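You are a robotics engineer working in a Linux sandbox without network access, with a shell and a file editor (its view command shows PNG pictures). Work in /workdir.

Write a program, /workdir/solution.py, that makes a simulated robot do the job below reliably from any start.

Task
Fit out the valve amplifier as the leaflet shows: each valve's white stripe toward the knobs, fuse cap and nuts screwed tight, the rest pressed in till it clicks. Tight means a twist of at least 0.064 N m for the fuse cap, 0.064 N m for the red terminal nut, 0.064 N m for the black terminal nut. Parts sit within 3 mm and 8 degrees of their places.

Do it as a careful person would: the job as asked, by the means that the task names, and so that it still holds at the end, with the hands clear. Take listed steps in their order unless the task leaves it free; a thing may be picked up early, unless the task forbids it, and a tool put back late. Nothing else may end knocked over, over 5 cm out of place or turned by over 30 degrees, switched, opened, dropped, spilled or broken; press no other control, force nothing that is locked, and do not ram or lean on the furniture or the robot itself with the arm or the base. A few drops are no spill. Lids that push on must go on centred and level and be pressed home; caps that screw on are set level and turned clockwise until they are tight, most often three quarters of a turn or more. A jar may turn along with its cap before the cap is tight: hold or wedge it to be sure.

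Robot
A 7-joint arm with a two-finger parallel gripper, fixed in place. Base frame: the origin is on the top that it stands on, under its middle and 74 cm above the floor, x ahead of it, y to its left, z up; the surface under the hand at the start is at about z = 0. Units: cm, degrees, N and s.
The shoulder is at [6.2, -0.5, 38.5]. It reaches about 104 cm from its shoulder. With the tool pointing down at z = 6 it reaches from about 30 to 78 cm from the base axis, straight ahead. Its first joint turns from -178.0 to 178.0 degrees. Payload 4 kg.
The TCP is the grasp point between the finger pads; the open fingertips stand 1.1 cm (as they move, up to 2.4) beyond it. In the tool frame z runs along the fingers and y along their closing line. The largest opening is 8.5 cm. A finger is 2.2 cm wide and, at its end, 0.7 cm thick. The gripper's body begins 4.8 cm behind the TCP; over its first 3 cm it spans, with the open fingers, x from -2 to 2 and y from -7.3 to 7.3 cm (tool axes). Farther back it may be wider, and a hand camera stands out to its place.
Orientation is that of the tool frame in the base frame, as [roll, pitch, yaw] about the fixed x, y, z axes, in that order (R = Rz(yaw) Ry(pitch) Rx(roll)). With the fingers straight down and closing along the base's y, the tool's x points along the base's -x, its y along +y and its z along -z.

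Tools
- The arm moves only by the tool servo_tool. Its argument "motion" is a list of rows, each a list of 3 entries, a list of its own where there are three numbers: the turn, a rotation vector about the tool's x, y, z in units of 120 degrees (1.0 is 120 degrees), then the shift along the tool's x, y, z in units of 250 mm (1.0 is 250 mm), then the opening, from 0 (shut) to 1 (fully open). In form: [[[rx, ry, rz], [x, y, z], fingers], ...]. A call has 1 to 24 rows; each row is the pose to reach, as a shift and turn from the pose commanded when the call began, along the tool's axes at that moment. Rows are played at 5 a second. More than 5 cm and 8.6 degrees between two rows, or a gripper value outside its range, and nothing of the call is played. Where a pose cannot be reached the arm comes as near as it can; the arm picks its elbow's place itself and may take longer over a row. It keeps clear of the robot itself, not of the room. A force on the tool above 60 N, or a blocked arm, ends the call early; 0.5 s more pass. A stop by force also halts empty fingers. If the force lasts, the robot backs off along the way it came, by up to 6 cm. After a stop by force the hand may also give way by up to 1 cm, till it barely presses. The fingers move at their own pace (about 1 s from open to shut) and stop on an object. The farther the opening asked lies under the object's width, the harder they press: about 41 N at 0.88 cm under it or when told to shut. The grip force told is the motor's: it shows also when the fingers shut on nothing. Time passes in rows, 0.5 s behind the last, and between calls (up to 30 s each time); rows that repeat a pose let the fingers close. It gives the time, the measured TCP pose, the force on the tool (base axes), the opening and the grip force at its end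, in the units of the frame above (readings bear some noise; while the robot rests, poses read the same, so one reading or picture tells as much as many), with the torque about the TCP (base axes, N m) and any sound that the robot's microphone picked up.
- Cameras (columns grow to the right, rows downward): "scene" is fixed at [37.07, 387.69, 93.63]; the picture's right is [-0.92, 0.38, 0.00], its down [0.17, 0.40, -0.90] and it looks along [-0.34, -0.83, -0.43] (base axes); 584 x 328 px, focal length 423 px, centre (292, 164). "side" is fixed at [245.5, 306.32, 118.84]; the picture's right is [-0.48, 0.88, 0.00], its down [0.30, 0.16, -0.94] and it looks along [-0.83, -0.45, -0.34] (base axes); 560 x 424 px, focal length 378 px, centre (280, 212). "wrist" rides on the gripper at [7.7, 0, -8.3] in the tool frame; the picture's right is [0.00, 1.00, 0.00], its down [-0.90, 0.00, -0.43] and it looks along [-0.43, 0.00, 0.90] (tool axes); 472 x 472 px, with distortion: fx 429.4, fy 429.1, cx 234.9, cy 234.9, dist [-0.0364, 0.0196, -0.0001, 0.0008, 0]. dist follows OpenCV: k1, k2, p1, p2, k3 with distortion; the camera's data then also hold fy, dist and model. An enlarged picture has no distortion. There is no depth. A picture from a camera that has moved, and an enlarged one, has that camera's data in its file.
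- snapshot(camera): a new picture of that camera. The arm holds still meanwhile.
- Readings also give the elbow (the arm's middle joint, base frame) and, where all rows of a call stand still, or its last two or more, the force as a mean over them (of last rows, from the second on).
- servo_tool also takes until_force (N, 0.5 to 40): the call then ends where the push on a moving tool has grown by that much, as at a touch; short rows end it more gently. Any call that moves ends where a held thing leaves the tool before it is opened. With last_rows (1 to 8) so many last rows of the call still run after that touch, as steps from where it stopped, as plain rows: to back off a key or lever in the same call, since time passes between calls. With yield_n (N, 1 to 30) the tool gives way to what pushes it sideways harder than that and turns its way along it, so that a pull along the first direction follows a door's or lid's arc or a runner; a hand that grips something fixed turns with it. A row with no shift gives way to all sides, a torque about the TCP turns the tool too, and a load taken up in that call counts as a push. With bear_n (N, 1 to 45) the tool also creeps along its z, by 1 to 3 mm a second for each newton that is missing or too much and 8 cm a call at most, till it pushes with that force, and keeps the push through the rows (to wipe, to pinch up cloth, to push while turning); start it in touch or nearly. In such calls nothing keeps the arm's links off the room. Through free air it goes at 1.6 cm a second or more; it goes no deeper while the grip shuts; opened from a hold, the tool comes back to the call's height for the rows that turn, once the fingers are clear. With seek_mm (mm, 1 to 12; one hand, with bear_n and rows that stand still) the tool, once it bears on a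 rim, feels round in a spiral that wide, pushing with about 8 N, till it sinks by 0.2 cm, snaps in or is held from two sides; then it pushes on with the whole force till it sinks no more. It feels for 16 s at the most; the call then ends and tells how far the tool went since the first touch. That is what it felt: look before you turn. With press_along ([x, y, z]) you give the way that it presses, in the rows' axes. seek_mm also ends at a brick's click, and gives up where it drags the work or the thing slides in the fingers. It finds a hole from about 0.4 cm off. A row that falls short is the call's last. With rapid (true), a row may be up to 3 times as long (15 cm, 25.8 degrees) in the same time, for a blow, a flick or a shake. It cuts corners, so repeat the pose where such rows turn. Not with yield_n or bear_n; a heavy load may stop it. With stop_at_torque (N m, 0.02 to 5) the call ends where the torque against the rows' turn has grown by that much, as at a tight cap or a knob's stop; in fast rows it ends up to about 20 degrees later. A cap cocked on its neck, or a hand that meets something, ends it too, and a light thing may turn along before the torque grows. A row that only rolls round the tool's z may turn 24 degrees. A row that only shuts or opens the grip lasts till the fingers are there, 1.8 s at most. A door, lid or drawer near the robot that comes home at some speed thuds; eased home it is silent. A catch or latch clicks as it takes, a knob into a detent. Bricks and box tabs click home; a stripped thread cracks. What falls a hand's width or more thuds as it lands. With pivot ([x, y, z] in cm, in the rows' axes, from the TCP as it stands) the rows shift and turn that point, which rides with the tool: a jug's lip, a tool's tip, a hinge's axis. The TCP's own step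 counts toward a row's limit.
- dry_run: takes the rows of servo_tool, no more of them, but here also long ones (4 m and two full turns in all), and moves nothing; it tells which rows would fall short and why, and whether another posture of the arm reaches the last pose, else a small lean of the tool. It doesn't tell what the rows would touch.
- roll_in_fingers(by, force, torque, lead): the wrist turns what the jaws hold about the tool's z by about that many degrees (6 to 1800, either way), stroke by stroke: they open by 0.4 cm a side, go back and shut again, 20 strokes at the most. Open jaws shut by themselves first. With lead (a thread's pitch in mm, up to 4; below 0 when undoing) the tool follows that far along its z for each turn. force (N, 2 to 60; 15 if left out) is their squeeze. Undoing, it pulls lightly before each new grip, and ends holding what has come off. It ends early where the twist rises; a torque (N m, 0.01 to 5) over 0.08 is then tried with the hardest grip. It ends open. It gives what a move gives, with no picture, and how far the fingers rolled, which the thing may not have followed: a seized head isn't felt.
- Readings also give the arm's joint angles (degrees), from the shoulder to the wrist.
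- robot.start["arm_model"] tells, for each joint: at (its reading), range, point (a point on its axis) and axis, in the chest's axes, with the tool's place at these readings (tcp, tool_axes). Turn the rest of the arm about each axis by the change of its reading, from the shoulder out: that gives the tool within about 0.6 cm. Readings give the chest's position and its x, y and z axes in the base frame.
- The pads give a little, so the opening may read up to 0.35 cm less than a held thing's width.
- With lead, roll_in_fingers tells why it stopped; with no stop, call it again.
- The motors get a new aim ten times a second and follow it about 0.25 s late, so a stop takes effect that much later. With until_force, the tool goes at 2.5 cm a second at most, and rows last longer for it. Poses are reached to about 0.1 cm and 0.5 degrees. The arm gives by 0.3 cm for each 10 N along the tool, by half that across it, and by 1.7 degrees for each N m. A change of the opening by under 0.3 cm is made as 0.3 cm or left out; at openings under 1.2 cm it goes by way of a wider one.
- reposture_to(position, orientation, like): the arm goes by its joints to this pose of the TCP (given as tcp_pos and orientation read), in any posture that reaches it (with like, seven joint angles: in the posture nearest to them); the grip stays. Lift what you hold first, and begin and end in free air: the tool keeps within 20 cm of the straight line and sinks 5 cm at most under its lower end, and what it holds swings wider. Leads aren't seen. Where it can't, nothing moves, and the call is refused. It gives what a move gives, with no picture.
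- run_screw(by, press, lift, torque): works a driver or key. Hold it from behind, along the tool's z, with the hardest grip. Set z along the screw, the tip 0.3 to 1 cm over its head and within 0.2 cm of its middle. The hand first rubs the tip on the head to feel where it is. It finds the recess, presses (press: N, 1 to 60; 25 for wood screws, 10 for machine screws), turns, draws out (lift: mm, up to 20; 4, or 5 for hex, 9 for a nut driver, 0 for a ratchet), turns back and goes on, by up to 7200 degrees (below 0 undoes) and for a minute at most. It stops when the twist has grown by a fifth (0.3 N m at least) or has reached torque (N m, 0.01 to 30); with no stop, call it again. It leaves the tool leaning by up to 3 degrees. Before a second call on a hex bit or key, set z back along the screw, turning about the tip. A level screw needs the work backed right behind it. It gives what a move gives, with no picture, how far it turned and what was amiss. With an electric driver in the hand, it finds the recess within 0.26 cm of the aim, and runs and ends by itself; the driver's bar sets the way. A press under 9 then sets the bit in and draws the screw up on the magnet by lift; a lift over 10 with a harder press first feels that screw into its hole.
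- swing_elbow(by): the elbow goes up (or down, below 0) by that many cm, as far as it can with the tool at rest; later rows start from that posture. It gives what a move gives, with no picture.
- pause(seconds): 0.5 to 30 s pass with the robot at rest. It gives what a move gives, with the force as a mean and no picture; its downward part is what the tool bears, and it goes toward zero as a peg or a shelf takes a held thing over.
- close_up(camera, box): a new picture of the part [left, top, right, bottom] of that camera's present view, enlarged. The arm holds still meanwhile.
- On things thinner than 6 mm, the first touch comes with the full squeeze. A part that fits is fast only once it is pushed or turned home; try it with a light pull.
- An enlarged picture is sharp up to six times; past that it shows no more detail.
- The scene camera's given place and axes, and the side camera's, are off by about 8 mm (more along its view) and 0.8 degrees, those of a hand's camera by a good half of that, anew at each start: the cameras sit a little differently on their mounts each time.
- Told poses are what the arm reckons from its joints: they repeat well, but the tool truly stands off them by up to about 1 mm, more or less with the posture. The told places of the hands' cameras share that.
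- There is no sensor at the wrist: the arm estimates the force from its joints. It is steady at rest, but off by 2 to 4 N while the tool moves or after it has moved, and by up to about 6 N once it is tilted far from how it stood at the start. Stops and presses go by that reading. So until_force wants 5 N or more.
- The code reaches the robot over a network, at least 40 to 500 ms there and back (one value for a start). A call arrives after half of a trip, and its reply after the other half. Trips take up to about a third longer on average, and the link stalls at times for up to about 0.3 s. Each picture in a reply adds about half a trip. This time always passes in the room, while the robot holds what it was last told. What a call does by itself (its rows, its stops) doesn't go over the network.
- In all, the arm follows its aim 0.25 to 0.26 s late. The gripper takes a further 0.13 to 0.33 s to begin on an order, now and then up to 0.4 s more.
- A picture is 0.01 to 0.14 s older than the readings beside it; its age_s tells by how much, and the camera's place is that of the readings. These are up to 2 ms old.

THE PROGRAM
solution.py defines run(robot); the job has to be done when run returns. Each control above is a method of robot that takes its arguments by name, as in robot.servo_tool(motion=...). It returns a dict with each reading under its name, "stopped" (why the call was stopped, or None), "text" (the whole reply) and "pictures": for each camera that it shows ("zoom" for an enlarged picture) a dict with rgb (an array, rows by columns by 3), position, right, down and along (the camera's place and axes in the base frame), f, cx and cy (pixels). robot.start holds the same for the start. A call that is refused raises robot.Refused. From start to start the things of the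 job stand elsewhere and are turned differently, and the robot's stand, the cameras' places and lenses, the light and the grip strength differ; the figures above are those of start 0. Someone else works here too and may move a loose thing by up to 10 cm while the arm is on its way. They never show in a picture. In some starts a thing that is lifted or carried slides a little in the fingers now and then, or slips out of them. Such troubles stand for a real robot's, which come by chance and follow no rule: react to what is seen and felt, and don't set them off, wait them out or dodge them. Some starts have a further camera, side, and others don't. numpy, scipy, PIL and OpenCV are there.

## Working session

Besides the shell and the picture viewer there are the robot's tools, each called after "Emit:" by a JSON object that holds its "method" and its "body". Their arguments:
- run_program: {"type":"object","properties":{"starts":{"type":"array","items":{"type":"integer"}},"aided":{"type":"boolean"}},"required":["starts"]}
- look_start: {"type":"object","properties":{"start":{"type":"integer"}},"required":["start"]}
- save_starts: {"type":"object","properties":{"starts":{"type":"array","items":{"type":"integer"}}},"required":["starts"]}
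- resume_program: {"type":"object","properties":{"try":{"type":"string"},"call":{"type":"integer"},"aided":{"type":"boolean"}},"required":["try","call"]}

Start 0 reads:
time_s: 0.0
tcp_pos: [56.95, -4.3, 27.34]
orientation: [180.0, 0.0, -180.0]
contact_force: [0.0, 0.0, 0.0]
ft_torque: [0.0, 0.0, 0.0]
opening: 8.5
grip_force: 0.2
joint angles: [23.5, 40.6, 49.8, 85.9, -32.3, 68.5, -148.7]
elbow: [31.69, 10.4, 70.1]
chest position: [-0.01, 0.01, 38.49]
chest axes: [[1.0, -0.0002, 0.0], [0.0002, 1.0, 0.0], [0.0, 0.0, 1.0]]
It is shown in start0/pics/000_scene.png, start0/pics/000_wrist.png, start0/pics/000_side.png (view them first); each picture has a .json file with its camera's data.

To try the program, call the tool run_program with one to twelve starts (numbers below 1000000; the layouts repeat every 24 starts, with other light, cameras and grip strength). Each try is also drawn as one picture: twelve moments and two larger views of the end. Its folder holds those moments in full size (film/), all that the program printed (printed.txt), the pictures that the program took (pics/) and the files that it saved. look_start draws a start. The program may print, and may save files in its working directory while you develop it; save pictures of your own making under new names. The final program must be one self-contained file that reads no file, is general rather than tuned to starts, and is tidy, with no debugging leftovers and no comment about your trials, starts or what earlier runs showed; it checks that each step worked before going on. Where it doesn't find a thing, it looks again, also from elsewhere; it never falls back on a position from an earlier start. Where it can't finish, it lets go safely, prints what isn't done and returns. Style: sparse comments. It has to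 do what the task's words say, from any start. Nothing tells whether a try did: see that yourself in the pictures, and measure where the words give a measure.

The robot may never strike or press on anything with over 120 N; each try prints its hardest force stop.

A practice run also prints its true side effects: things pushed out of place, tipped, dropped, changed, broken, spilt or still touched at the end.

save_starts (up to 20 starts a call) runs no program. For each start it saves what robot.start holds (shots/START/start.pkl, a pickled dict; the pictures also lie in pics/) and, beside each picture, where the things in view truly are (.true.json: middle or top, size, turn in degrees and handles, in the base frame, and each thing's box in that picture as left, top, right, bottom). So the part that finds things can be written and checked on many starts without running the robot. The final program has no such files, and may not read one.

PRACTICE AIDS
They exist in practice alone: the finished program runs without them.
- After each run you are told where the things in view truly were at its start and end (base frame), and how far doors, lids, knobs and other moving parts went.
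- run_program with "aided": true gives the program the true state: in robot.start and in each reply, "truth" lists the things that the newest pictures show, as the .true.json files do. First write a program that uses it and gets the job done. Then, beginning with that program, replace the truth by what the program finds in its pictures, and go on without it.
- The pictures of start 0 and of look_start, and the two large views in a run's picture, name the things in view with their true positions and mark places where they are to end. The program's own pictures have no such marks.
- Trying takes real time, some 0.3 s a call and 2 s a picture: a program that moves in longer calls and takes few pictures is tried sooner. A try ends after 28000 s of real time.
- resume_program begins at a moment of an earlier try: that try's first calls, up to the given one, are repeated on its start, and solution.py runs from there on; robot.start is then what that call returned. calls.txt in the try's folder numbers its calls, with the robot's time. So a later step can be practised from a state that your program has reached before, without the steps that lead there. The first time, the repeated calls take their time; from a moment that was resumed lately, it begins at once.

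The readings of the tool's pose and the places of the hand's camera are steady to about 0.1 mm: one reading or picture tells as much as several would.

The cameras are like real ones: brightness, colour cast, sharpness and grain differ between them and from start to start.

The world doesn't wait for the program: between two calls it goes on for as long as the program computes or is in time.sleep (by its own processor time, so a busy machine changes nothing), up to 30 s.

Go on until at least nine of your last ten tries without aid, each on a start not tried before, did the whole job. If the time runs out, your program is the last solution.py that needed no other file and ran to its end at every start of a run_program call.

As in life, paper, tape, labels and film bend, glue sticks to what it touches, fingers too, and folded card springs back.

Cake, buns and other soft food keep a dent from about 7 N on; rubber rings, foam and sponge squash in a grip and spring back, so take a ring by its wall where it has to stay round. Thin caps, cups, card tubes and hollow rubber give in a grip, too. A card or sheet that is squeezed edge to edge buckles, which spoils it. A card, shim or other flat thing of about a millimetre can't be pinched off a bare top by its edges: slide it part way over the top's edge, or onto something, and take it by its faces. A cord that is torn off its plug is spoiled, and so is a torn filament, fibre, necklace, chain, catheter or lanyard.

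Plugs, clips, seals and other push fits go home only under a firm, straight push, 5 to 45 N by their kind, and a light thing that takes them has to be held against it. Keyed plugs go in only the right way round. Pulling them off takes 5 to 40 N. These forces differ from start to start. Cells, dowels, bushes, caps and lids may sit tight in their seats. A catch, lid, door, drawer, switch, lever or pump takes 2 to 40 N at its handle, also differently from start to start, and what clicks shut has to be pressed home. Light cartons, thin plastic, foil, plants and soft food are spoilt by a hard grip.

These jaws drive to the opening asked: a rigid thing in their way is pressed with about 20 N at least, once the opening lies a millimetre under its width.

```bash
cd /workdir; ls -laR . | head -50; cat start0/pics/*.json; nproc; python3 -c "import cv2,scipy,numpy;print(cv2.__version__,scipy.__version__,numpy.__version__)"
```

```text
.:
total 16
drwxr-xr-x  4 agent agent 4096 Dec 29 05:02 .
drwxr-xr-x 22 root  root  4096 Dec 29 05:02 ..
drwxr-xr-x  2 agent agent 4096 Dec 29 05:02 pics
drwxr-xr-x  3 agent agent 4096 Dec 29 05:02 start0

./pics:
total 8
drwxr-xr-x 2 agent agent 4096 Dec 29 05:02 .
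drwxr-xr-x 4 agent agent 4096 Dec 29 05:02 ..

./start0:
total 12
drwxr-xr-x 3 agent agent 4096 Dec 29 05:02 .
drwxr-xr-x 4 agent agent 4096 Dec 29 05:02 ..
drwxr-xr-x 2 agent agent 4096 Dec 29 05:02 pics

./start0/pics:
total 928
drwxr-xr-x 2 agent agent   4096 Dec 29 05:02 .
drwxr-xr-x 3 agent agent   4096 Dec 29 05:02 ..
-rw-r--r-- 1 agent agent    196 Jan  1  1970 000_scene.json
-rw-r--r-- 1 agent agent 247002 Jan  1  1970 000_scene.png
-rw-r--r-- 1 agent agent    196 Jan  1  1970 000_side.json
-rw-r--r-- 1 agent agent 340690 Jan  1  1970 000_side.png
-rw-r--r-- 1 agent agent    268 Jan  1  1970 000_wrist.json
-rw-r--r-- 1 agent agent 334704 Jan  1  1970 000_wrist.png
{"position": [37.07, 387.69, 93.63], "right": [-0.9238, 0.3829, 0.0], "down": [0.1665, 0.4016, -0.9006], "along": [-0.3449, -0.8319, -0.4347], "f": 422.9, "cx": 292.0, "cy": 164.0, "age_s": 0.022}{"position": [245.5, 306.32, 118.84], "right": [-0.4753, 0.8798, 0.0], "down": [0.2978, 0.1608, -0.941], "along": [-0.8279, -0.4472, -0.3384], "f": 378.1, "cx": 280.0, "cy": 212.0, "age_s": 0.024}{"position": [49.27, -4.27, 35.54], "right": [-0.0003, 1.0, 0.0004], "down": [0.9028, 0.0, 0.4302], "along": [0.4302, 0.0005, -0.9028], "f": 429.4, "cx": 234.9, "cy": 234.9, "fy": 429.1, "dist": [-0.0364, 0.0196, -0.0001, 0.0008, 0], "model": "radial", "age_s": 0.047}2
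4.12.0 1.16.1 2.3.5
```

View /workdir/start0/pics/000_scene.png

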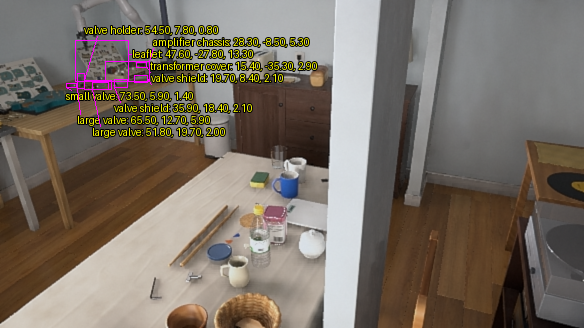

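View /workdir/start0/pics/000_wrist.png

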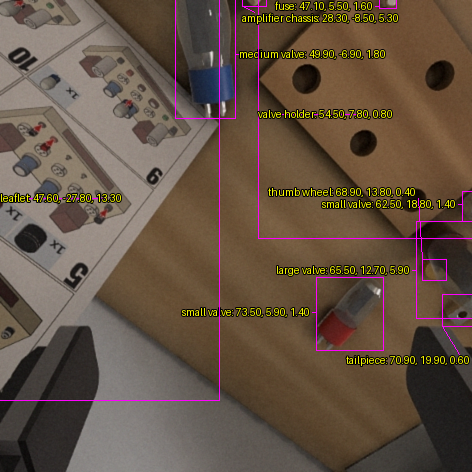

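View /workdir/start0/pics/000_side.png

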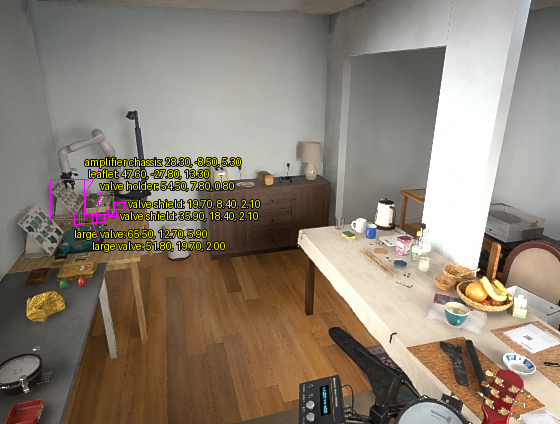

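Emit:
{"method": "save_starts", "body": {"starts": [0,1,2,3,4,5,6,7,8,9,10,11,12,13,14,15,16,17,18,19]}}

```text
shots/0: start.pkl, pics/000_scene.true.json, pics/000_wrist.true.json, pics/000_side.true.json
shots/1: start.pkl, pics/000_scene.true.json, pics/000_wrist.true.json, pics/000_side.true.json
shots/2: start.pkl, pics/000_scene.true.json, pics/000_wrist.true.json, pics/000_side.true.json
shots/3: start.pkl, pics/000_scene.true.json, pics/000_wrist.true.json, pics/000_side.true.json
shots/4: start.pkl, pics/000_scene.true.json, pics/000_wrist.true.json, pics/000_side.true.json
shots/5: start.pkl, pics/000_scene.true.json, pics/000_wrist.true.json, pics/000_side.true.json
shots/6: start.pkl, pics/000_scene.true.json, pics/000_wrist.true.json, pics/000_side.true.json
shots/7: start.pkl, pics/000_scene.true.json, pics/000_wrist.true.json, pics/000_side.true.json
shots/8: start.pkl, pics/000_scene.true.json, pics/000_wrist.true.json, pics/000_side.true.json
shots/9: start.pkl, pics/000_scene.true.json, pics/000_wrist.true.json, pics/000_side.true.json
shots/10: start.pkl, pics/000_scene.true.json, pics/000_wrist.true.json, pics/000_side.true.json
shots/11: start.pkl, pics/000_scene.true.json, pics/000_wrist.true.json, pics/000_side.true.json
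shots/12: start.pkl, pics/000_scene.true.json, pics/000_wrist.true.json, pics/000_side.true.json
shots/13: start.pkl, pics/000_scene.true.json, pics/000_wrist.true.json, pics/000_side.true.json
shots/14: start.pkl, pics/000_scene.true.json, pics/000_wrist.true.json, pics/000_side.true.json
shots/15: start.pkl, pics/000_scene.true.json, pics/000_wrist.true.json, pics/000_side.true.json
shots/16: start.pkl, pics/000_scene.true.json, pics/000_wrist.true.json, pics/000_side.true.json
shots/17: start.pkl, pics/000_scene.true.json, pics/000_wrist.true.json, pics/000_side.true.json
shots/18: start.pkl, pics/000_scene.true.json, pics/000_wrist.true.json, pics/000_side.true.json
shots/19: start.pkl, pics/000_scene.true.json, pics/000_wrist.true.json, pics/000_side.true.json
```

Emit:
{"method": "look_start", "body": {"start": 1}}

```text
time_s: 0.0
tcp_pos: [53.93, 6.62, 28.52]
orientation: [180.0, -0.1, 180.0]
contact_force: [0.0, 0.0, 0.0]
ft_torque: [0.0, 0.0, 0.0]
opening: 8.53
grip_force: 0.1
joint angles: [-25.4, 43.6, -59.4, 88.1, 38.9, 71.0, 139.8]
elbow: [31.5, -13.0, 69.29]
chest position: [0.0, -0.01, 38.49]
chest axes: [[1.0, 0.0004, 0.0], [-0.0004, 1.0, 0.0], [0.0, 0.0, 1.0]]
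pictures: runs/002_start1/pics/000_scene.png, runs/002_start1/pics/000_wrist.png, runs/002_start1/pics/000_side.png
```

```bash
cd /workdir; cat shots/0/pics/000_scene.true.json; echo; cat shots/0/pics/000_wrist.true.json; echo; python3 -c "
import pickle
d=pickle.load(open('shots/0/start.pkl','rb'))
for k,v in d.items():
    if k!='pictures': print(k,':',v)
"; ls shots/0 shots/0/pics
```

```text
{"time_s": 0.0, "things": [{"name": "fuse", "centre": [47.1, 5.5, 1.6], "size": [0.6, 0.6, 3.2], "yaw": -135.0, "tilt": 0, "foot_top_z": [0.0, 3.2]}, {"name": "transformer cover", "centre": [15.4, -35.3, 2.9], "size": [5.6, 6.0, 5.8], "yaw": -49.0, "tilt": 0, "foot_top_z": [0.0, 5.8], "box": [136, 62, 146, 67]}, {"name": "small valve", "centre": [62.5, 18.8, 1.4], "size": [2.9, 2.9, 8.4], "yaw": -2.0, "tilt": 90, "foot_top_z": [-0.6, 3.5]}, {"name": "small valve", "centre": [73.5, 5.9, 1.4], "size": [2.9, 2.9, 8.4], "yaw": -126.0, "tilt": 91, "foot_top_z": [-0.4, 3.2], "box": [66, 83, 76, 87]}, {"name": "valve shield", "centre": [19.7, 8.4, 2.1], "size": [4.1, 4.1, 9.8], "yaw": 17.0, "tilt": 90, "foot_top_z": [0.0, 4.1], "box": [134, 75, 147, 82]}, {"name": "valve shield", "centre": [35.9, 18.4, 2.1], "size": [4.1, 4.1, 9.8], "yaw": 38.0, "tilt": 90, "foot_top_z": [0.0, 4.1], "box": [114, 79, 127, 87]}, {"name": "medium valve", "centre": [49.9, -6.9, 1.8], "size": [3.8, 3.6, 10.0], "yaw": -84.0, "tilt": 88, "foot_top_z": [-0.3, 3.8]}, {"name": "large valve", "centre": [65.5, 12.7, 5.9], "size": [4.5, 4.3, 11.7], "yaw": 139.0, "tilt": 0, "foot_top_z": [0.0, 11.7], "box": [77, 73, 84, 88]}, {"name": "large valve", "centre": [51.8, 19.7, 2.0], "size": [4.5, 4.3, 11.7], "yaw": -84.0, "tilt": 86, "foot_top_z": [-0.5, 4.6], "box": [92, 82, 108, 89]}, {"name": "valve holder", "centre":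 [54.5, 7.8, 0.8], "size": [18.6, 12.2, 1.6], "yaw": -135.0, "tilt": 0, "foot_top_z": [0.0, 1.6], "box": [84, 80, 111, 89]}, {"name": "leaflet", "centre": [47.6, -27.8, 13.3], "size": [42.0, 19.3, 26.5], "yaw": -135.0, "tilt": 0, "foot_top_z": [0.0, 26.5], "box": [75, 40, 128, 81]}, {"name": "thumb wheel", "centre": [68.9, 13.8, 0.4], "size": [2.2, 2.2, 0.8], "yaw": -135.0, "tilt": 0, "foot_top_z": [0.0, 0.8]}, {"name": "amplifier chassis", "centre": [28.3, -8.5, 5.3], "size": [34.0, 20.0, 10.6], "yaw": -135.0, "tilt": 0, "foot_top_z": [0.0, 10.6], "box": [105, 61, 149, 81]}, {"name": "tailpiece", "centre": [70.9, 19.9, 0.6], "size": [1.8, 10.4, 1.2], "yaw": -135.0, "tilt": 0, "foot_top_z": [0.0, 1.2]}]}
{"time_s": 0.0, "things": [{"name": "fuse", "centre": [47.1, 5.5, 1.6], "size": [0.6, 0.6, 3.2], "yaw": -135.0, "tilt": 0, "foot_top_z": [0.0, 3.2], "box": [379, -4, 396, 8]}, {"name": "transformer cover", "centre": [15.4, -35.3, 2.9], "size": [5.6, 6.0, 5.8], "yaw": -49.0, "tilt": 0, "foot_top_z": [0.0, 5.8]}, {"name": "small valve", "centre": [62.5, 18.8, 1.4], "size": [2.9, 2.9, 8.4], "yaw": -2.0, "tilt": 90, "foot_top_z": [-0.6, 3.5], "box": [462, 191, 476, 221]}, {"name": "small valve", "centre": [73.5, 5.9, 1.4], "size": [2.9, 2.9, 8.4], "yaw": -126.0, "tilt": 91, "foot_top_z": [-0.4, 3.2], "box": [316, 277, 383, 350]}, {"name": "valve shield", "centre": [19.7, 8.4, 2.1], "size": [4.1, 4.1, 9.8], "yaw": 17.0, "tilt": 90, "foot_top_z": [0.0, 4.1]}, {"name": "valve shield", "centre": [35.9, 18.4, 2.1], "size": [4.1, 4.1, 9.8], "yaw": 38.0, "tilt": 90, "foot_top_z": [0.0, 4.1]}, {"name": "medium valve", "centre": [49.9, -6.9, 1.8], "size": [3.8, 3.6, 10.0], "yaw": -84.0, "tilt": 88, "foot_top_z": [-0.3, 3.8], "box": [175, -6, 235, 118]}, {"name": "large valve", "centre":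 [65.5, 12.7, 5.9], "size": [4.5, 4.3, 11.7], "yaw": 139.0, "tilt": 0, "foot_top_z": [0.0, 11.7], "box": [416, 221, 476, 318]}, {"name": "large valve", "centre": [51.8, 19.7, 2.0], "size": [4.5, 4.3, 11.7], "yaw": -84.0, "tilt": 86, "foot_top_z": [-0.5, 4.6]}, {"name": "valve holder", "centre": [54.5, 7.8, 0.8], "size": [18.6, 12.2, 1.6], "yaw": -135.0, "tilt": 0, "foot_top_z": [0.0, 1.6], "box": [258, -6, 476, 238]}, {"name": "leaflet", "centre": [47.6, -27.8, 13.3], "size": [42.0, 19.3, 26.5], "yaw": -135.0, "tilt": 0, "foot_top_z": [0.0, 26.5], "box": [-5, -6, 219, 400]}, {"name": "thumb wheel", "centre": [68.9, 13.8, 0.4], "size": [2.2, 2.2, 0.8], "yaw": -135.0, "tilt": 0, "foot_top_z": [0.0, 0.8], "box": [422, 259, 446, 280]}, {"name": "amplifier chassis", "centre": [28.3, -8.5, 5.3], "size": [34.0, 20.0, 10.6], "yaw": -135.0, "tilt": 0, "foot_top_z": [0.0, 10.6], "box": [242, -6, 266, 6]}, {"name": "tailpiece", "centre": [70.9, 19.9, 0.6], "size": [1.8, 10.4, 1.2], "yaw": -135.0, "tilt": 0, "foot_top_z": [0.0, 1.2], "box": [442, 294, 476, 326]}]}
stopped : None
text : time_s: 0.0
tcp_pos: [56.95, -4.3, 27.34]
orientation: [180.0, 0.0, -180.0]
contact_force: [0.0, 0.0, 0.0]
ft_torque: [0.0, 0.0, 0.0]
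opening: 8.5
grip_force: 0.2
joint angles: [23.5, 40.6, 49.8, 85.9, -32.3, 68.5, -148.7]
elbow: [31.69, 10.4, 70.1]
chest position: [-0.01, 0.01, 38.49]
chest axes: [[1.0, -0.0002, 0.0], [0.0002, 1.0, 0.0], [0.0, 0.0, 1.0]]
time_s : 0.0
tcp_pos : [56.95, -4.3, 27.34]
orientation : [180.0, 0.0, -180.0]
contact_force : [0.0, 0.0, 0.0]
ft_torque : [0.0, 0.0, 0.0]
opening : 8.5
grip_force : 0.2
joint angles : [23.5, 40.6, 49.8, 85.9, -32.3, 68.5, -148.7]
elbow : [31.69, 10.4, 70.1]
chest position : [-0.01, 0.01, 38.49]
chest axes : [[1.0, -0.0002, 0.0], [0.0002, 1.0, 0.0], [0.0, 0.0, 1.0]]
arm_model : {'at': [23.54, 40.6, 49.75, 85.94, -32.26, 68.53, -148.65], 'range': [[-175.0, 175.0], [-126.0, 126.0], [-175.0, 175.0], [2.0, 145.0], [-175.0, 175.0], [-117.0, 117.0], [-175.0, 175.0]], 'point': [[6.0, 0.0, -12.83], [6.21, -0.49, 0.0], [19.02, 4.39, 15.98], [31.75, 10.38, 31.64], [48.49, 0.82, 23.7], [56.92, -4.3, 19.83], [56.94, -4.28, 3.08]], 'axis': [[0.0, 0.0, 1.0], [-0.3994, 0.9168, 0.0], [-0.5966, -0.2599, -0.7593], [0.2733, 0.8238, -0.4967], [-0.7949, 0.4842, 0.3656], [0.5203, 0.854, 0.0002], [-0.0005, 0.0001, 1.0]], 'slides': [False, False, False, False, False, False, False], 'tcp': [56.94, -4.28, -11.12], 'tool_axes': [[-1.0, 0.0, -0.0005], [0.0, 1.0, -0.0001], [0.0005, -0.0001, -1.0]]}
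shots/0:
pics
start.pkl

shots/0/pics:
000_scene.json
000_scene.png
000_scene.true.json
000_side.json
000_side.png
000_side.true.json
000_wrist.json
000_wrist.png
000_wrist.true.json
```

View /workdir/runs/002_start1/pics/000_wrist.png

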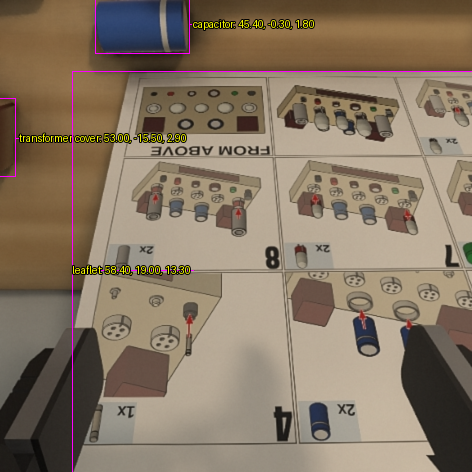

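View /workdir/runs/002_start1/pics/000_scene.png

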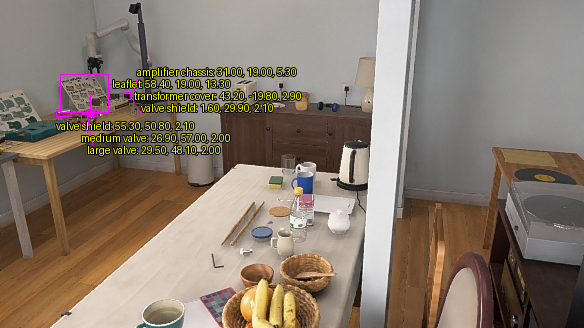

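```bash
cd /workdir; python3 -c "
import json,pickle
for s in range(20):
    d=pickle.load(open(f'shots/{s}/start.pkl','rb'))
    print('---',s,d['tcp_pos'],d['orientation'],d['joint angles'], list(d['pictures']))
    T={}
    for c in ['scene','wrist','side']:
        try:
            for t in json.load(open(f'shots/{s}/pics/000_{c}.true.json'))['things']:
                T[(t['name'],tuple(t.get('centre',t.get('top',[]))))]=t
        except Exception as e: print(e)
    for k,t in sorted(T.items()):
        if s<4 or t['name'] in('amplifier chassis','leaflet','valve holder'): print('  ',t['name'],t['centre'],t['size'],t['yaw'],t['tilt'],{a:b for a,b in t.items() if a not in('name','centre','size','yaw','tilt','box','foot_top_z')})
"
python3 -c "
import cv2,numpy as np
ims=[cv2.imread(f'/workdir/shots/{s}/pics/000_wrist.png') for s in range(20)]
ims=[cv2.resize(i,(380,380)) for i in ims]
cv2.imwrite('/workdir/pics/all_wrist.png',np.vstack([np.hstack(ims[i*5:i*5+5]) for i in range(4)]))
"
```

```text
--- 0 [56.95, -4.3, 27.34] [180.0, 0.0, -180.0] [23.5, 40.6, 49.8, 85.9, -32.3, 68.5, -148.7] ['scene', 'wrist', 'side']
   amplifier chassis [28.3, -8.5, 5.3] [34.0, 20.0, 10.6] -135.0 0 {}
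   fuse [47.1, 5.5, 1.6] [0.6, 0.6, 3.2] -135.0 0 {}
   large valve [51.8, 19.7, 2.0] [4.5, 4.3, 11.7] -84.0 86 {}
   large valve [65.5, 12.7, 5.9] [4.5, 4.3, 11.7] 139.0 0 {}
   leaflet [47.6, -27.8, 13.3] [42.0, 19.3, 26.5] -135.0 0 {}
   medium valve [49.9, -6.9, 1.8] [3.8, 3.6, 10.0] -84.0 88 {}
   small valve [62.5, 18.8, 1.4] [2.9, 2.9, 8.4] -2.0 90 {}
   small valve [73.5, 5.9, 1.4] [2.9, 2.9, 8.4] -126.0 91 {}
   tailpiece [70.9, 19.9, 0.6] [1.8, 10.4, 1.2] -135.0 0 {}
   thumb wheel [68.9, 13.8, 0.4] [2.2, 2.2, 0.8] -135.0 0 {}
   transformer cover [15.4, -35.3, 2.9] [5.6, 6.0, 5.8] -49.0 0 {}
   valve holder [54.5, 7.8, 0.8] [18.6, 12.2, 1.6] -135.0 0 {}
   valve shield [19.7, 8.4, 2.1] [4.1, 4.1, 9.8] 17.0 90 {}
   valve shield [35.9, 18.4, 2.1] [4.1, 4.1, 9.8] 38.0 90 {}
--- 1 [53.93, 6.62, 28.52] [180.0, -0.1, 180.0] [-25.4, 43.6, -59.4, 88.1, 38.9, 71.0, 139.8] ['scene', 'wrist', 'side']
   amplifier chassis [31.0, 19.0, 5.3] [34.0, 20.0, 10.6] -90.0 0 {}
   capacitor [45.4, -0.3, 1.8] [3.5, 3.5, 6.2] -89.0 90 {}
   large valve [21.1, 48.4, 2.0] [4.5, 4.3, 11.7] -132.0 86 {}
   large valve [29.5, 48.1, 2.0] [4.5, 4.3, 11.7] -1.0 86 {}
   leaflet [58.4, 19.0, 13.3] [42.0, 19.3, 26.5] -90.0 0 {}
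   medium valve [26.9, 57.0, 2.0] [3.8, 3.6, 10.0] -87.0 94 {}
   small valve [35.9, 60.5, 1.4] [2.9, 2.9, 8.4] 78.0 91 {}
   transformer cover [43.2, -19.8, 2.9] [5.6, 6.0, 5.8] -57.0 0 {}
   transformer cover [53.0, -15.5, 2.9] [5.6, 6.0, 5.8] -14.0 0 {}
   valve shield [1.6, 29.9, 2.1] [4.1, 4.1, 9.8] 121.0 90 {}
   valve shield [55.3, 50.8, 2.1] [4.1, 4.1, 9.8] -116.0 90 {}
--- 2 [32.92, 34.29, 26.93] [180.0, 0.1, -179.8] [46.2, 26.0, -8.0, 100.3, 4.4, 53.9, 124.3] ['scene', 'wrist', 'side']
   black knob [61.2, 33.6, 0.8] [2.5, 2.5, 1.6] -135.0 0 {}
   black knob [63.1, 27.7, 0.8] [2.5, 2.5, 1.6] -135.0 0 {}
   cap nut [67.3, 23.5, 0.8] [2.2, 2.2, 1.6] -135.0 0 {}
   lamp lens [43.4, 20.8, 0.8] [1.8, 1.8, 1.5] 35.0 0 {}
   large valve [55.7, -3.1, 6.3] [4.5, 4.3, 11.7] -135.0 0 {}
   large valve [70.8, 6.8, 2.1] [4.5, 4.3, 11.7] -162.0 85 {}
   medium valve [50.3, 15.9, 1.8] [3.8, 3.6, 10.0] 106.0 88 {}
   orange knob [59.0, 23.6, 0.8] [2.5, 2.5, 1.6] -135.0 0 {}
   orange knob [67.2, 31.8, 0.8] [2.5, 2.5, 1.6] -135.0 0 {}
   small valve [32.2, 31.2, 1.4] [2.9, 2.9, 8.4] -112.0 91 {}
   switch tip [63.2, 19.4, 0.9] [1.2, 1.2, 1.8] -135.0 0 {}
   transformer cover [29.1, -50.4, 2.9] [5.6, 6.0, 5.8] -35.0 0 {}
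   valve shield [31.2, 16.2, 2.1] [4.1, 4.1, 9.8] -145.0 90 {}
   valve shield [72.0, -9.1, 2.1] [4.1, 4.1, 9.8] -82.0 90 {}
--- 3 [36.09, -29.81, 34.31] [180.0, 0.0, 180.0] [-41.8, 19.0, 4.1, 95.5, -1.5, 65.6, -133.7] ['scene', 'wrist', 'side']
   amplifier chassis [28.3, -8.5, 5.3] [34.0, 20.0, 10.6] -135.0 0 {}
   black terminal nut [27.9, -28.6, 0.9] [1.9, 1.9, 1.7] 33.0 0 {}
   capacitor [-2.0, -25.6, 1.8] [3.5, 3.5, 6.2] -76.0 90 {}
   capacitor [10.3, -26.0, 1.8] [3.5, 3.5, 6.2] -144.0 90 {}
   lamp lens [39.0, -18.0, 0.8] [1.8, 1.8, 1.5] 161.0 0 {}
   large knob [7.8, -36.9, 0.9] [3.4, 3.4, 1.8] -76.0 0 {}
   large valve [36.4, 29.8, 2.0] [4.5, 4.3, 11.7] 98.0 86 {}
   large valve [70.5, -5.8, 2.0] [4.5, 4.3, 11.7] -163.0 86 {}
   leaflet [47.6, -27.8, 13.3] [42.0, 19.3, 26.5] -135.0 0 {}
   medium valve [53.1, 19.6, 1.8] [3.8, 3.6, 10.0] -75.0 88 {}
   small valve [44.1, -13.2, 1.4] [2.9, 2.9, 8.4] -31.0 91 {}
   small valve [59.2, -1.9, 1.4] [2.9, 2.9, 8.4] 178.0 91 {}
   transformer cover [18.4, -33.7, 2.9] [5.6, 6.0, 5.8] 142.0 0 {}
   transformer cover [23.5, -56.9, 2.9] [5.6, 6.0, 5.8] -143.0 0 {}
   valve shield [21.6, 14.5, 2.1] [4.1, 4.1, 9.8] 44.0 90 {}
   valve shield [42.1, 20.9, 2.1] [4.1, 4.1, 9.8] -162.0 90 {}
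--- 4 [43.06, 16.16, 36.78] [180.0, 0.0, 180.0] [-11.3, 21.9, -48.4, 94.7, 17.2, 71.2, 139.4] ['scene', 'wrist', 'side']
   amplifier chassis [31.0, 14.0, 5.3] [34.0, 20.0, 10.6] -90.0 0 {}
   leaflet [58.4, 14.0, 13.3] [42.0, 19.3, 26.5] -90.0 0 {}
--- 5 [50.41, 23.48, 31.95] [-180.0, 0.1, -179.9] [8.7, 34.1, -32.2, 81.3, 18.6, 69.8, 137.2] ['scene', 'wrist', 'side']
   amplifier chassis [31.0, 14.0, 5.3] [34.0, 20.0, 10.6] -90.0 0 {}
   leaflet [58.4, 14.0, 13.3] [42.0, 19.3, 26.5] -90.0 0 {}
   valve holder [38.0, 44.0, 0.8] [18.6, 12.2, 1.6] -90.0 0 {}
--- 6 [54.88, -12.05, 33.46] [-180.0, -0.1, 179.9] [15.4, 35.8, 51.2, 81.5, -28.0, 76.1, -142.9] ['scene', 'wrist', 'side']
   amplifier chassis [31.8, -12.0, 5.3] [34.0, 20.0, 10.6] -135.0 0 {}
   leaflet [51.2, -31.4, 13.3] [42.0, 19.3, 26.5] -135.0 0 {}
   valve holder [58.0, 4.2, 0.8] [18.6, 12.2, 1.6] -135.0 0 {}
--- 7 [53.2, 9.38, 27.68] [180.0, 0.1, -179.9] [-15.3, 37.6, -43.7, 89.8, 28.0, 64.0, 145.1] ['scene', 'wrist', 'side']
   valve holder [57.0, 4.8, 0.8] [18.6, 12.2, 1.6] -134.0 0 {}
--- 8 [7.07, 41.78, 30.27] [-180.0, 0.0, 179.9] [82.4, 21.3, -8.0, 100.6, 3.4, 58.3, 88.3] ['scene', 'wrist', 'side']
--- 9 [54.37, 1.02, 29.12] [179.9, 0.2, 180.0] [-31.5, 42.1, -57.7, 87.8, 36.9, 70.6, 148.0] ['scene', 'wrist', 'side']
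   amplifier chassis [31.8, -12.0, 5.3] [34.0, 20.0, 10.6] -135.0 0 {}
   valve holder [58.0, 4.2, 0.8] [18.6, 12.2, 1.6] -135.0 0 {}
--- 10 [44.93, 9.94, 35.27] [180.0, 0.1, -179.9] [-30.9, 31.0, -69.0, 96.8, 30.1, 73.4, 135.7] ['scene', 'wrist', 'side']
   amplifier chassis [26.0, 19.0, 5.3] [34.0, 20.0, 10.6] -90.0 0 {}
   leaflet [53.4, 19.0, 13.3] [42.0, 19.3, 26.5] -90.0 0 {}
--- 11 [42.47, 20.14, 36.07] [180.0, 0.0, -179.9] [2.7, 21.2, -36.2, 93.6, 13.1, 69.5, 138.4] ['scene', 'wrist', 'side']
   amplifier chassis [31.0, 19.0, 5.3] [34.0, 20.0, 10.6] -90.0 0 {}
   leaflet [58.4, 19.0, 13.3] [42.0, 19.3, 26.5] -90.0 0 {}
--- 12 [48.35, 24.8, 31.81] [180.0, 0.0, 179.9] [14.6, 31.3, -25.2, 84.1, 13.9, 67.6, 138.1] ['scene', 'wrist', 'side']
   valve holder [58.0, 4.2, 0.8] [18.6, 12.2, 1.6] -135.0 0 {}
--- 13 [27.11, 39.9, 33.98] [-179.9, -0.1, 180.0] [58.7, 23.0, -4.6, 90.2, 1.9, 67.0, 116.3] ['scene', 'wrist', 'side']
   amplifier chassis [31.0, 19.0, 5.3] [34.0, 20.0, 10.6] -90.0 0 {}
   valve holder [38.0, 49.0, 0.8] [18.6, 12.2, 1.6] -90.0 0 {}
--- 14 [53.56, -28.07, 29.04] [-180.0, 0.0, 180.0] [-15.0, 39.8, 29.1, 74.3, -19.3, 70.7, -135.2] ['scene', 'wrist', 'side']
   amplifier chassis [28.3, -8.5, 5.3] [34.0, 20.0, 10.6] -135.0 0 {}
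   leaflet [47.6, -27.8, 13.3] [42.0, 19.3, 26.5] -135.0 0 {}
--- 15 [53.79, 7.84, 26.93] [180.0, 0.0, 180.0] [-21.6, 42.3, -53.6, 89.5, 36.1, 66.8, 140.5] ['scene', 'wrist', 'side']
   valve holder [58.0, 4.2, 0.8] [18.6, 12.2, 1.6] -135.0 0 {}
--- 16 [41.23, 11.84, 32.61] [-180.0, 0.0, 180.0] [-19.4, 20.7, -49.9, 105.2, 17.8, 62.3, 142.9] ['scene', 'wrist', 'side']
   valve holder [50.9, 4.2, 0.8] [18.6, 12.2, 1.6] -135.0 0 {}
--- 17 [34.61, -30.25, 35.68] [-180.0, 0.0, -180.0] [-43.9, 17.3, 3.7, 95.1, -1.2, 67.6, -132.0] ['scene', 'wrist', 'side']
   amplifier chassis [31.8, -12.0, 5.3] [34.0, 20.0, 10.6] -135.0 0 {}
   leaflet [51.2, -31.4, 13.3] [42.0, 19.3, 26.5] -135.0 0 {}
--- 18 [6.75, 45.53, 28.33] [179.9, 0.0, -180.0] [82.6, 27.2, -9.1, 95.3, 4.9, 57.8, 86.7] ['scene', 'wrist', 'side']
   valve holder [39.8, 46.0, 0.8] [18.6, 12.2, 1.6] -94.0 0 {}
--- 19 [51.99, -15.82, 35.37] [-180.0, 0.0, -180.0] [9.1, 31.0, 46.5, 82.9, -22.7, 75.7, -141.2] ['scene', 'wrist', 'side']
   amplifier chassis [35.4, -8.5, 5.3] [34.0, 20.0, 10.6] -135.0 0 {}
   leaflet [52.5, -28.3, 13.3] [42.0, 19.3, 26.5] -135.0 0 {}
   valve holder [61.5, 7.8, 0.8] [18.6, 12.2, 1.6] -135.0 0 {}
```

View /workdir/pics/all_wrist.png

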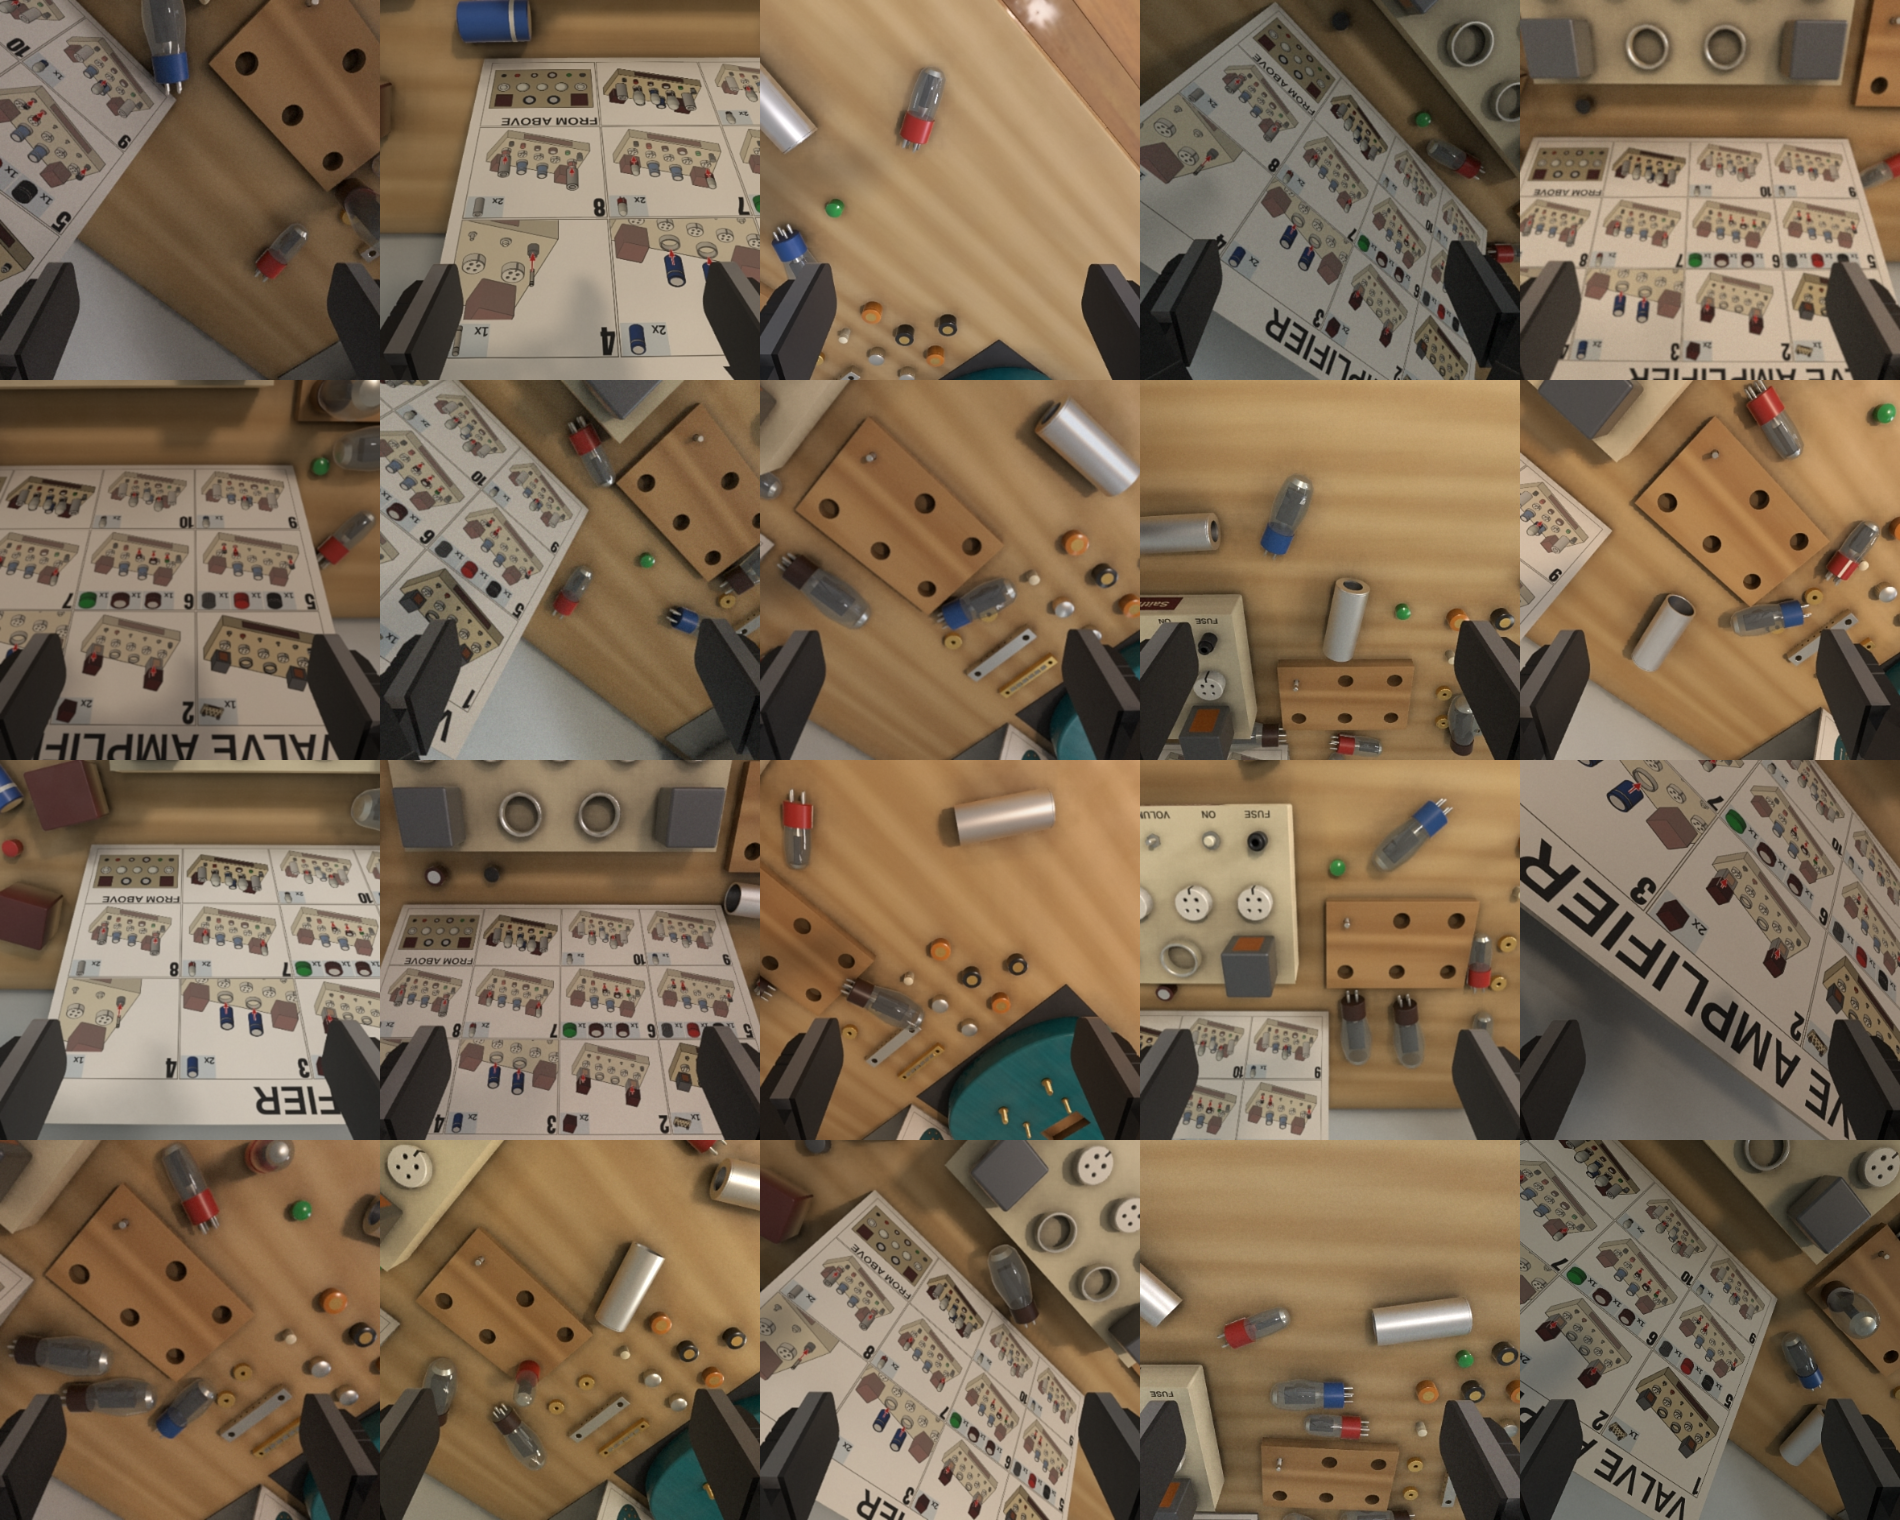

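```bash
mkdir -p /workdir/dev; cd /workdir; cat > dev/base0.py <<'EOF'
import numpy as np, cv2, json, pickle
from scipy.spatial.transform import Rotation as Rot
def pose(r):
    return np.array(r['tcp_pos'],float), Rot.from_euler('xyz',r['orientation'],degrees=True).as_matrix()
def down(yaw,pitch=0):
    # tool x points along heading yaw (deg); pitch about tool y
    c,s=np.cos(np.radians(yaw)),np.sin(np.radians(yaw))
    R=np.array([[c,s,0],[s,-c,0],[0,0,-1.]])
    return R@Rot.from_euler('y',pitch,degrees=True).as_matrix()
class A:
    def __init__(s,robot):
        s.robot=robot; s.r=robot.start; s.g=1.0
    def move(s,p,R,g=None,step=4.5,**kw):
        if g is not None: s.g=g
        while True:
            p0,R0=pose(s.r)
            d=R0.T@(np.array(p,float)-p0); w=Rot.from_matrix(R0.T@R).as_rotvec(degrees=True)
            n=max(1,int(np.ceil(max(np.linalg.norm(d)/step,np.linalg.norm(w)/8))))
            rows=[[list(w*k/n/120),list(d*k/n/25),s.g] for k in range(1,min(n,24)+1)]
            s.r=s.robot.servo_tool(motion=rows,**kw)
            if n<=24 or s.r['stopped']: return s.r
EOF
cat dev/base0.py > solution.py; cat >> solution.py <<'EOF'
def run(robot):
    a=A(robot)
    R=down(180,-30)
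    r=a.move([42,19,38],down(180))
    print(r['text'], r['pictures'].keys())
    r=a.move([40,19,38],R)
    print(r['text'])
    r=robot.snapshot(camera='wrist')
    for j in range(2):
        for i in range(3):
            r=robot.close_up(camera='wrist',box=[i*150,j*170+30,i*150+172,j*170+202])
    print(r['text']); print({k:v for k,v in r['pictures']['zoom'].items() if k!='rgb'}, r['pictures']['zoom']['rgb'].shape)
    r=a.move([38,19,32],down(180,25))
    print(r['text'])
    r=robot.snapshot(camera='wrist')
    print(json.dumps(r.get('truth')))
EOF
```

```text
(no output)
```

Emit:
{"method": "run_program", "body": {"starts": [1], "aided": true}}

```text
start 1: the program ran to its end; ended at 9 s after 11 calls; force stops 0; side effects: none; picture: runs/003_start1/film.png
truly, at the start (base frame, cm): transformer cover middle [53.0, -15.5, 2.9], turned -14.0 degrees; transformer cover middle [43.2, -19.8, 2.9], turned -57.0 degrees; capacitor middle [45.4, -0.3, 1.8], turned -89.0 degrees; small valve middle [35.9, 60.5, 1.4], turned 78.0 degrees; valve shield middle [55.3, 50.8, 2.1], turned -116.0 degrees; valve shield middle [1.6, 29.9, 2.1], turned 121.0 degrees; medium valve middle [26.9, 57.0, 2.0], turned -87.0 degrees; large valve middle [21.1, 48.4, 2.0], turned -132.0 degrees; large valve middle [29.5, 48.1, 2.0], turned -1.0 degrees; leaflet middle [58.4, 19.0, 13.3], turned -90.0 degrees; amplifier chassis middle [31.0, 19.0, 5.3], turned -90.0 degrees
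truly, at the end (base frame, cm): fuse middle [34.4, 42.2, 1.6], turned -90.0 degrees; transformer cover middle [53.0, -15.5, 2.9], turned -14.0 degrees; transformer cover middle [43.2, -19.8, 2.9], turned -57.0 degrees; capacitor middle [45.4, -0.3, 1.8], turned -89.0 degrees; lamp lens middle [24.5, 39.5, 0.8], turned -165.0 degrees; small knob middle [15.1, 4.1, 0.9], turned 168.0 degrees; small valve middle [35.9, 60.5, 1.4], turned 78.0 degrees; valve shield middle [55.3, 50.8, 2.1], turned -116.0 degrees; valve shield middle [1.6, 29.9, 2.1], turned 121.0 degrees; medium valve middle [26.9, 57.0, 2.0], turned -87.0 degrees; large valve middle [21.1, 48.4, 2.0], turned -132.0 degrees; large valve middle [29.5, 48.1, 2.0], turned -1.0 degrees; amplifier chassis middle [31.0, 19.0, 5.3], turned -90.0 degrees; leaflet middle [58.4, 19.0, 13.3], turned -90.0 degrees; valve holder middle [38.0, 49.0, 0.8], turned -90.0 degrees
([ 0.8244,  0.    , -0.566 ]), 'f': 1162.0, 'cx': -176.5, 'cy': 95.9, 'age_s': 0.123} (472, 472, 3)
time_s: 8.7
tcp_pos: [38.02, 18.96, 32.01]
orientation: [179.9, -25.0, 179.9]
contact_force: [0.5, -1.2, -0.2]
ft_torque: [0.3, 0.31, -0.09]
opening: 8.53
grip_force: 0.0
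joint angles: [-11.1, 45.2, -62.6, 86.5, 20.4, 88.1, 126.9]
elbow: [34.7, -6.59, 68.49]
joints allow a turn about the tool's z of: [360.0, -80.0]
chest position: [0.0, -0.01, 38.49]
chest axes: [[1.0, 0.0, 0.0], [0.0, 1.0, 0.0], [0.0, 0.0, 1.0]]
[{"name": "fuse", "centre": [34.4, 42.2, 1.6], "size": [0.6, 0.6, 3.2], "yaw": -90.0, "tilt": 0, "foot_top_z": [0.0, 3.2]}, {"name": "transformer cover", "centre": [53.0, -15.5, 2.9], "size": [5.6, 6.0, 5.8], "yaw": -14.0, "tilt": 0, "foot_top_z": [0.0, 5.8]}, {"name": "transformer cover", "centre": [43.2, -19.8, 2.9], "size": [5.6, 6.0, 5.8], "yaw": -57.0, "tilt": 0, "foot_top_z": [0.0, 5.8]}, {"name": "capacitor", "centre": [45.4, -0.3, 1.8], "size": [3.5, 3.5, 6.2], "yaw": -89.0, "tilt": 90, "foot_top_z": [0.0, 3.5]}, {"name": "lamp lens", "centre": [24.5, 39.5, 0.8], "size": [1.8, 1.8, 1.5], "yaw": -165.0, "tilt": 0, "foot_top_z": [0.0, 1.5]}, {"name": "small knob", "centre": [15.1, 4.1, 0.9], "size": [2.4, 2.4, 1.8], "yaw": 168.0, "tilt": 0, "foot_top_z": [0.0, 1.8]}, {"name": "small valve", "centre": [35.9, 60.5, 1.4], "size": [2.9, 2.9, 8.4], "yaw": 78.0, "tilt": 91, "foot_top_z": [-0.4, 3.2]}, {"name": "valve shield", "centre": [55.3, 50.8, 2.1], "size": [4.1, 4.1, 9.8], "yaw": -116.0, "tilt": 90, "foot_top_z": [0.0, 4.1]}, {"name": "valve shield", "centre": [1.6, 29.9, 2.1], "size": [4.1, 4.1, 9.8], "yaw": 121.0, "tilt": 90, "foot_top_z": [0.0, 4.1]}, {"name": "medium valve", "centre": [26.9, 57.0, 2.0], "size": [3.8, 3.6, 10.0], "yaw": -87.0, "tilt": 94, "foot_top_z": [-0.2, 4.2]}, {"name": "large valve", "centre": [21.1, 48.4, 2.0], "size": [4.5, 4.3, 11.7], "yaw": -132.0, "tilt": 86, "foot_top_z": [-0.5, 4.6]}, {"name": "large valve", "centre": [29.5, 48.1, 2.0], "size": [4.5, 4.3, 11.7], "yaw": -1.0, "tilt": 86, "foot_top_z":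 [-0.5, 4.6]}, {"name": "amplifier chassis", "centre": [31.0, 19.0, 5.3], "size": [34.0, 20.0, 10.6], "yaw": -90.0, "tilt": 0, "foot_top_z": [0.0, 10.6]}, {"name": "leaflet", "centre": [58.4, 19.0, 13.3], "size": [42.0, 19.3, 26.5], "yaw": -90.0, "tilt": 0, "foot_top_z": [0.0, 26.5]}, {"name": "valve holder", "centre": [38.0, 49.0, 0.8], "size": [18.6, 12.2, 1.6], "yaw": -90.0, "tilt": 0, "foot_top_z": [0.0, 1.6]}]
```

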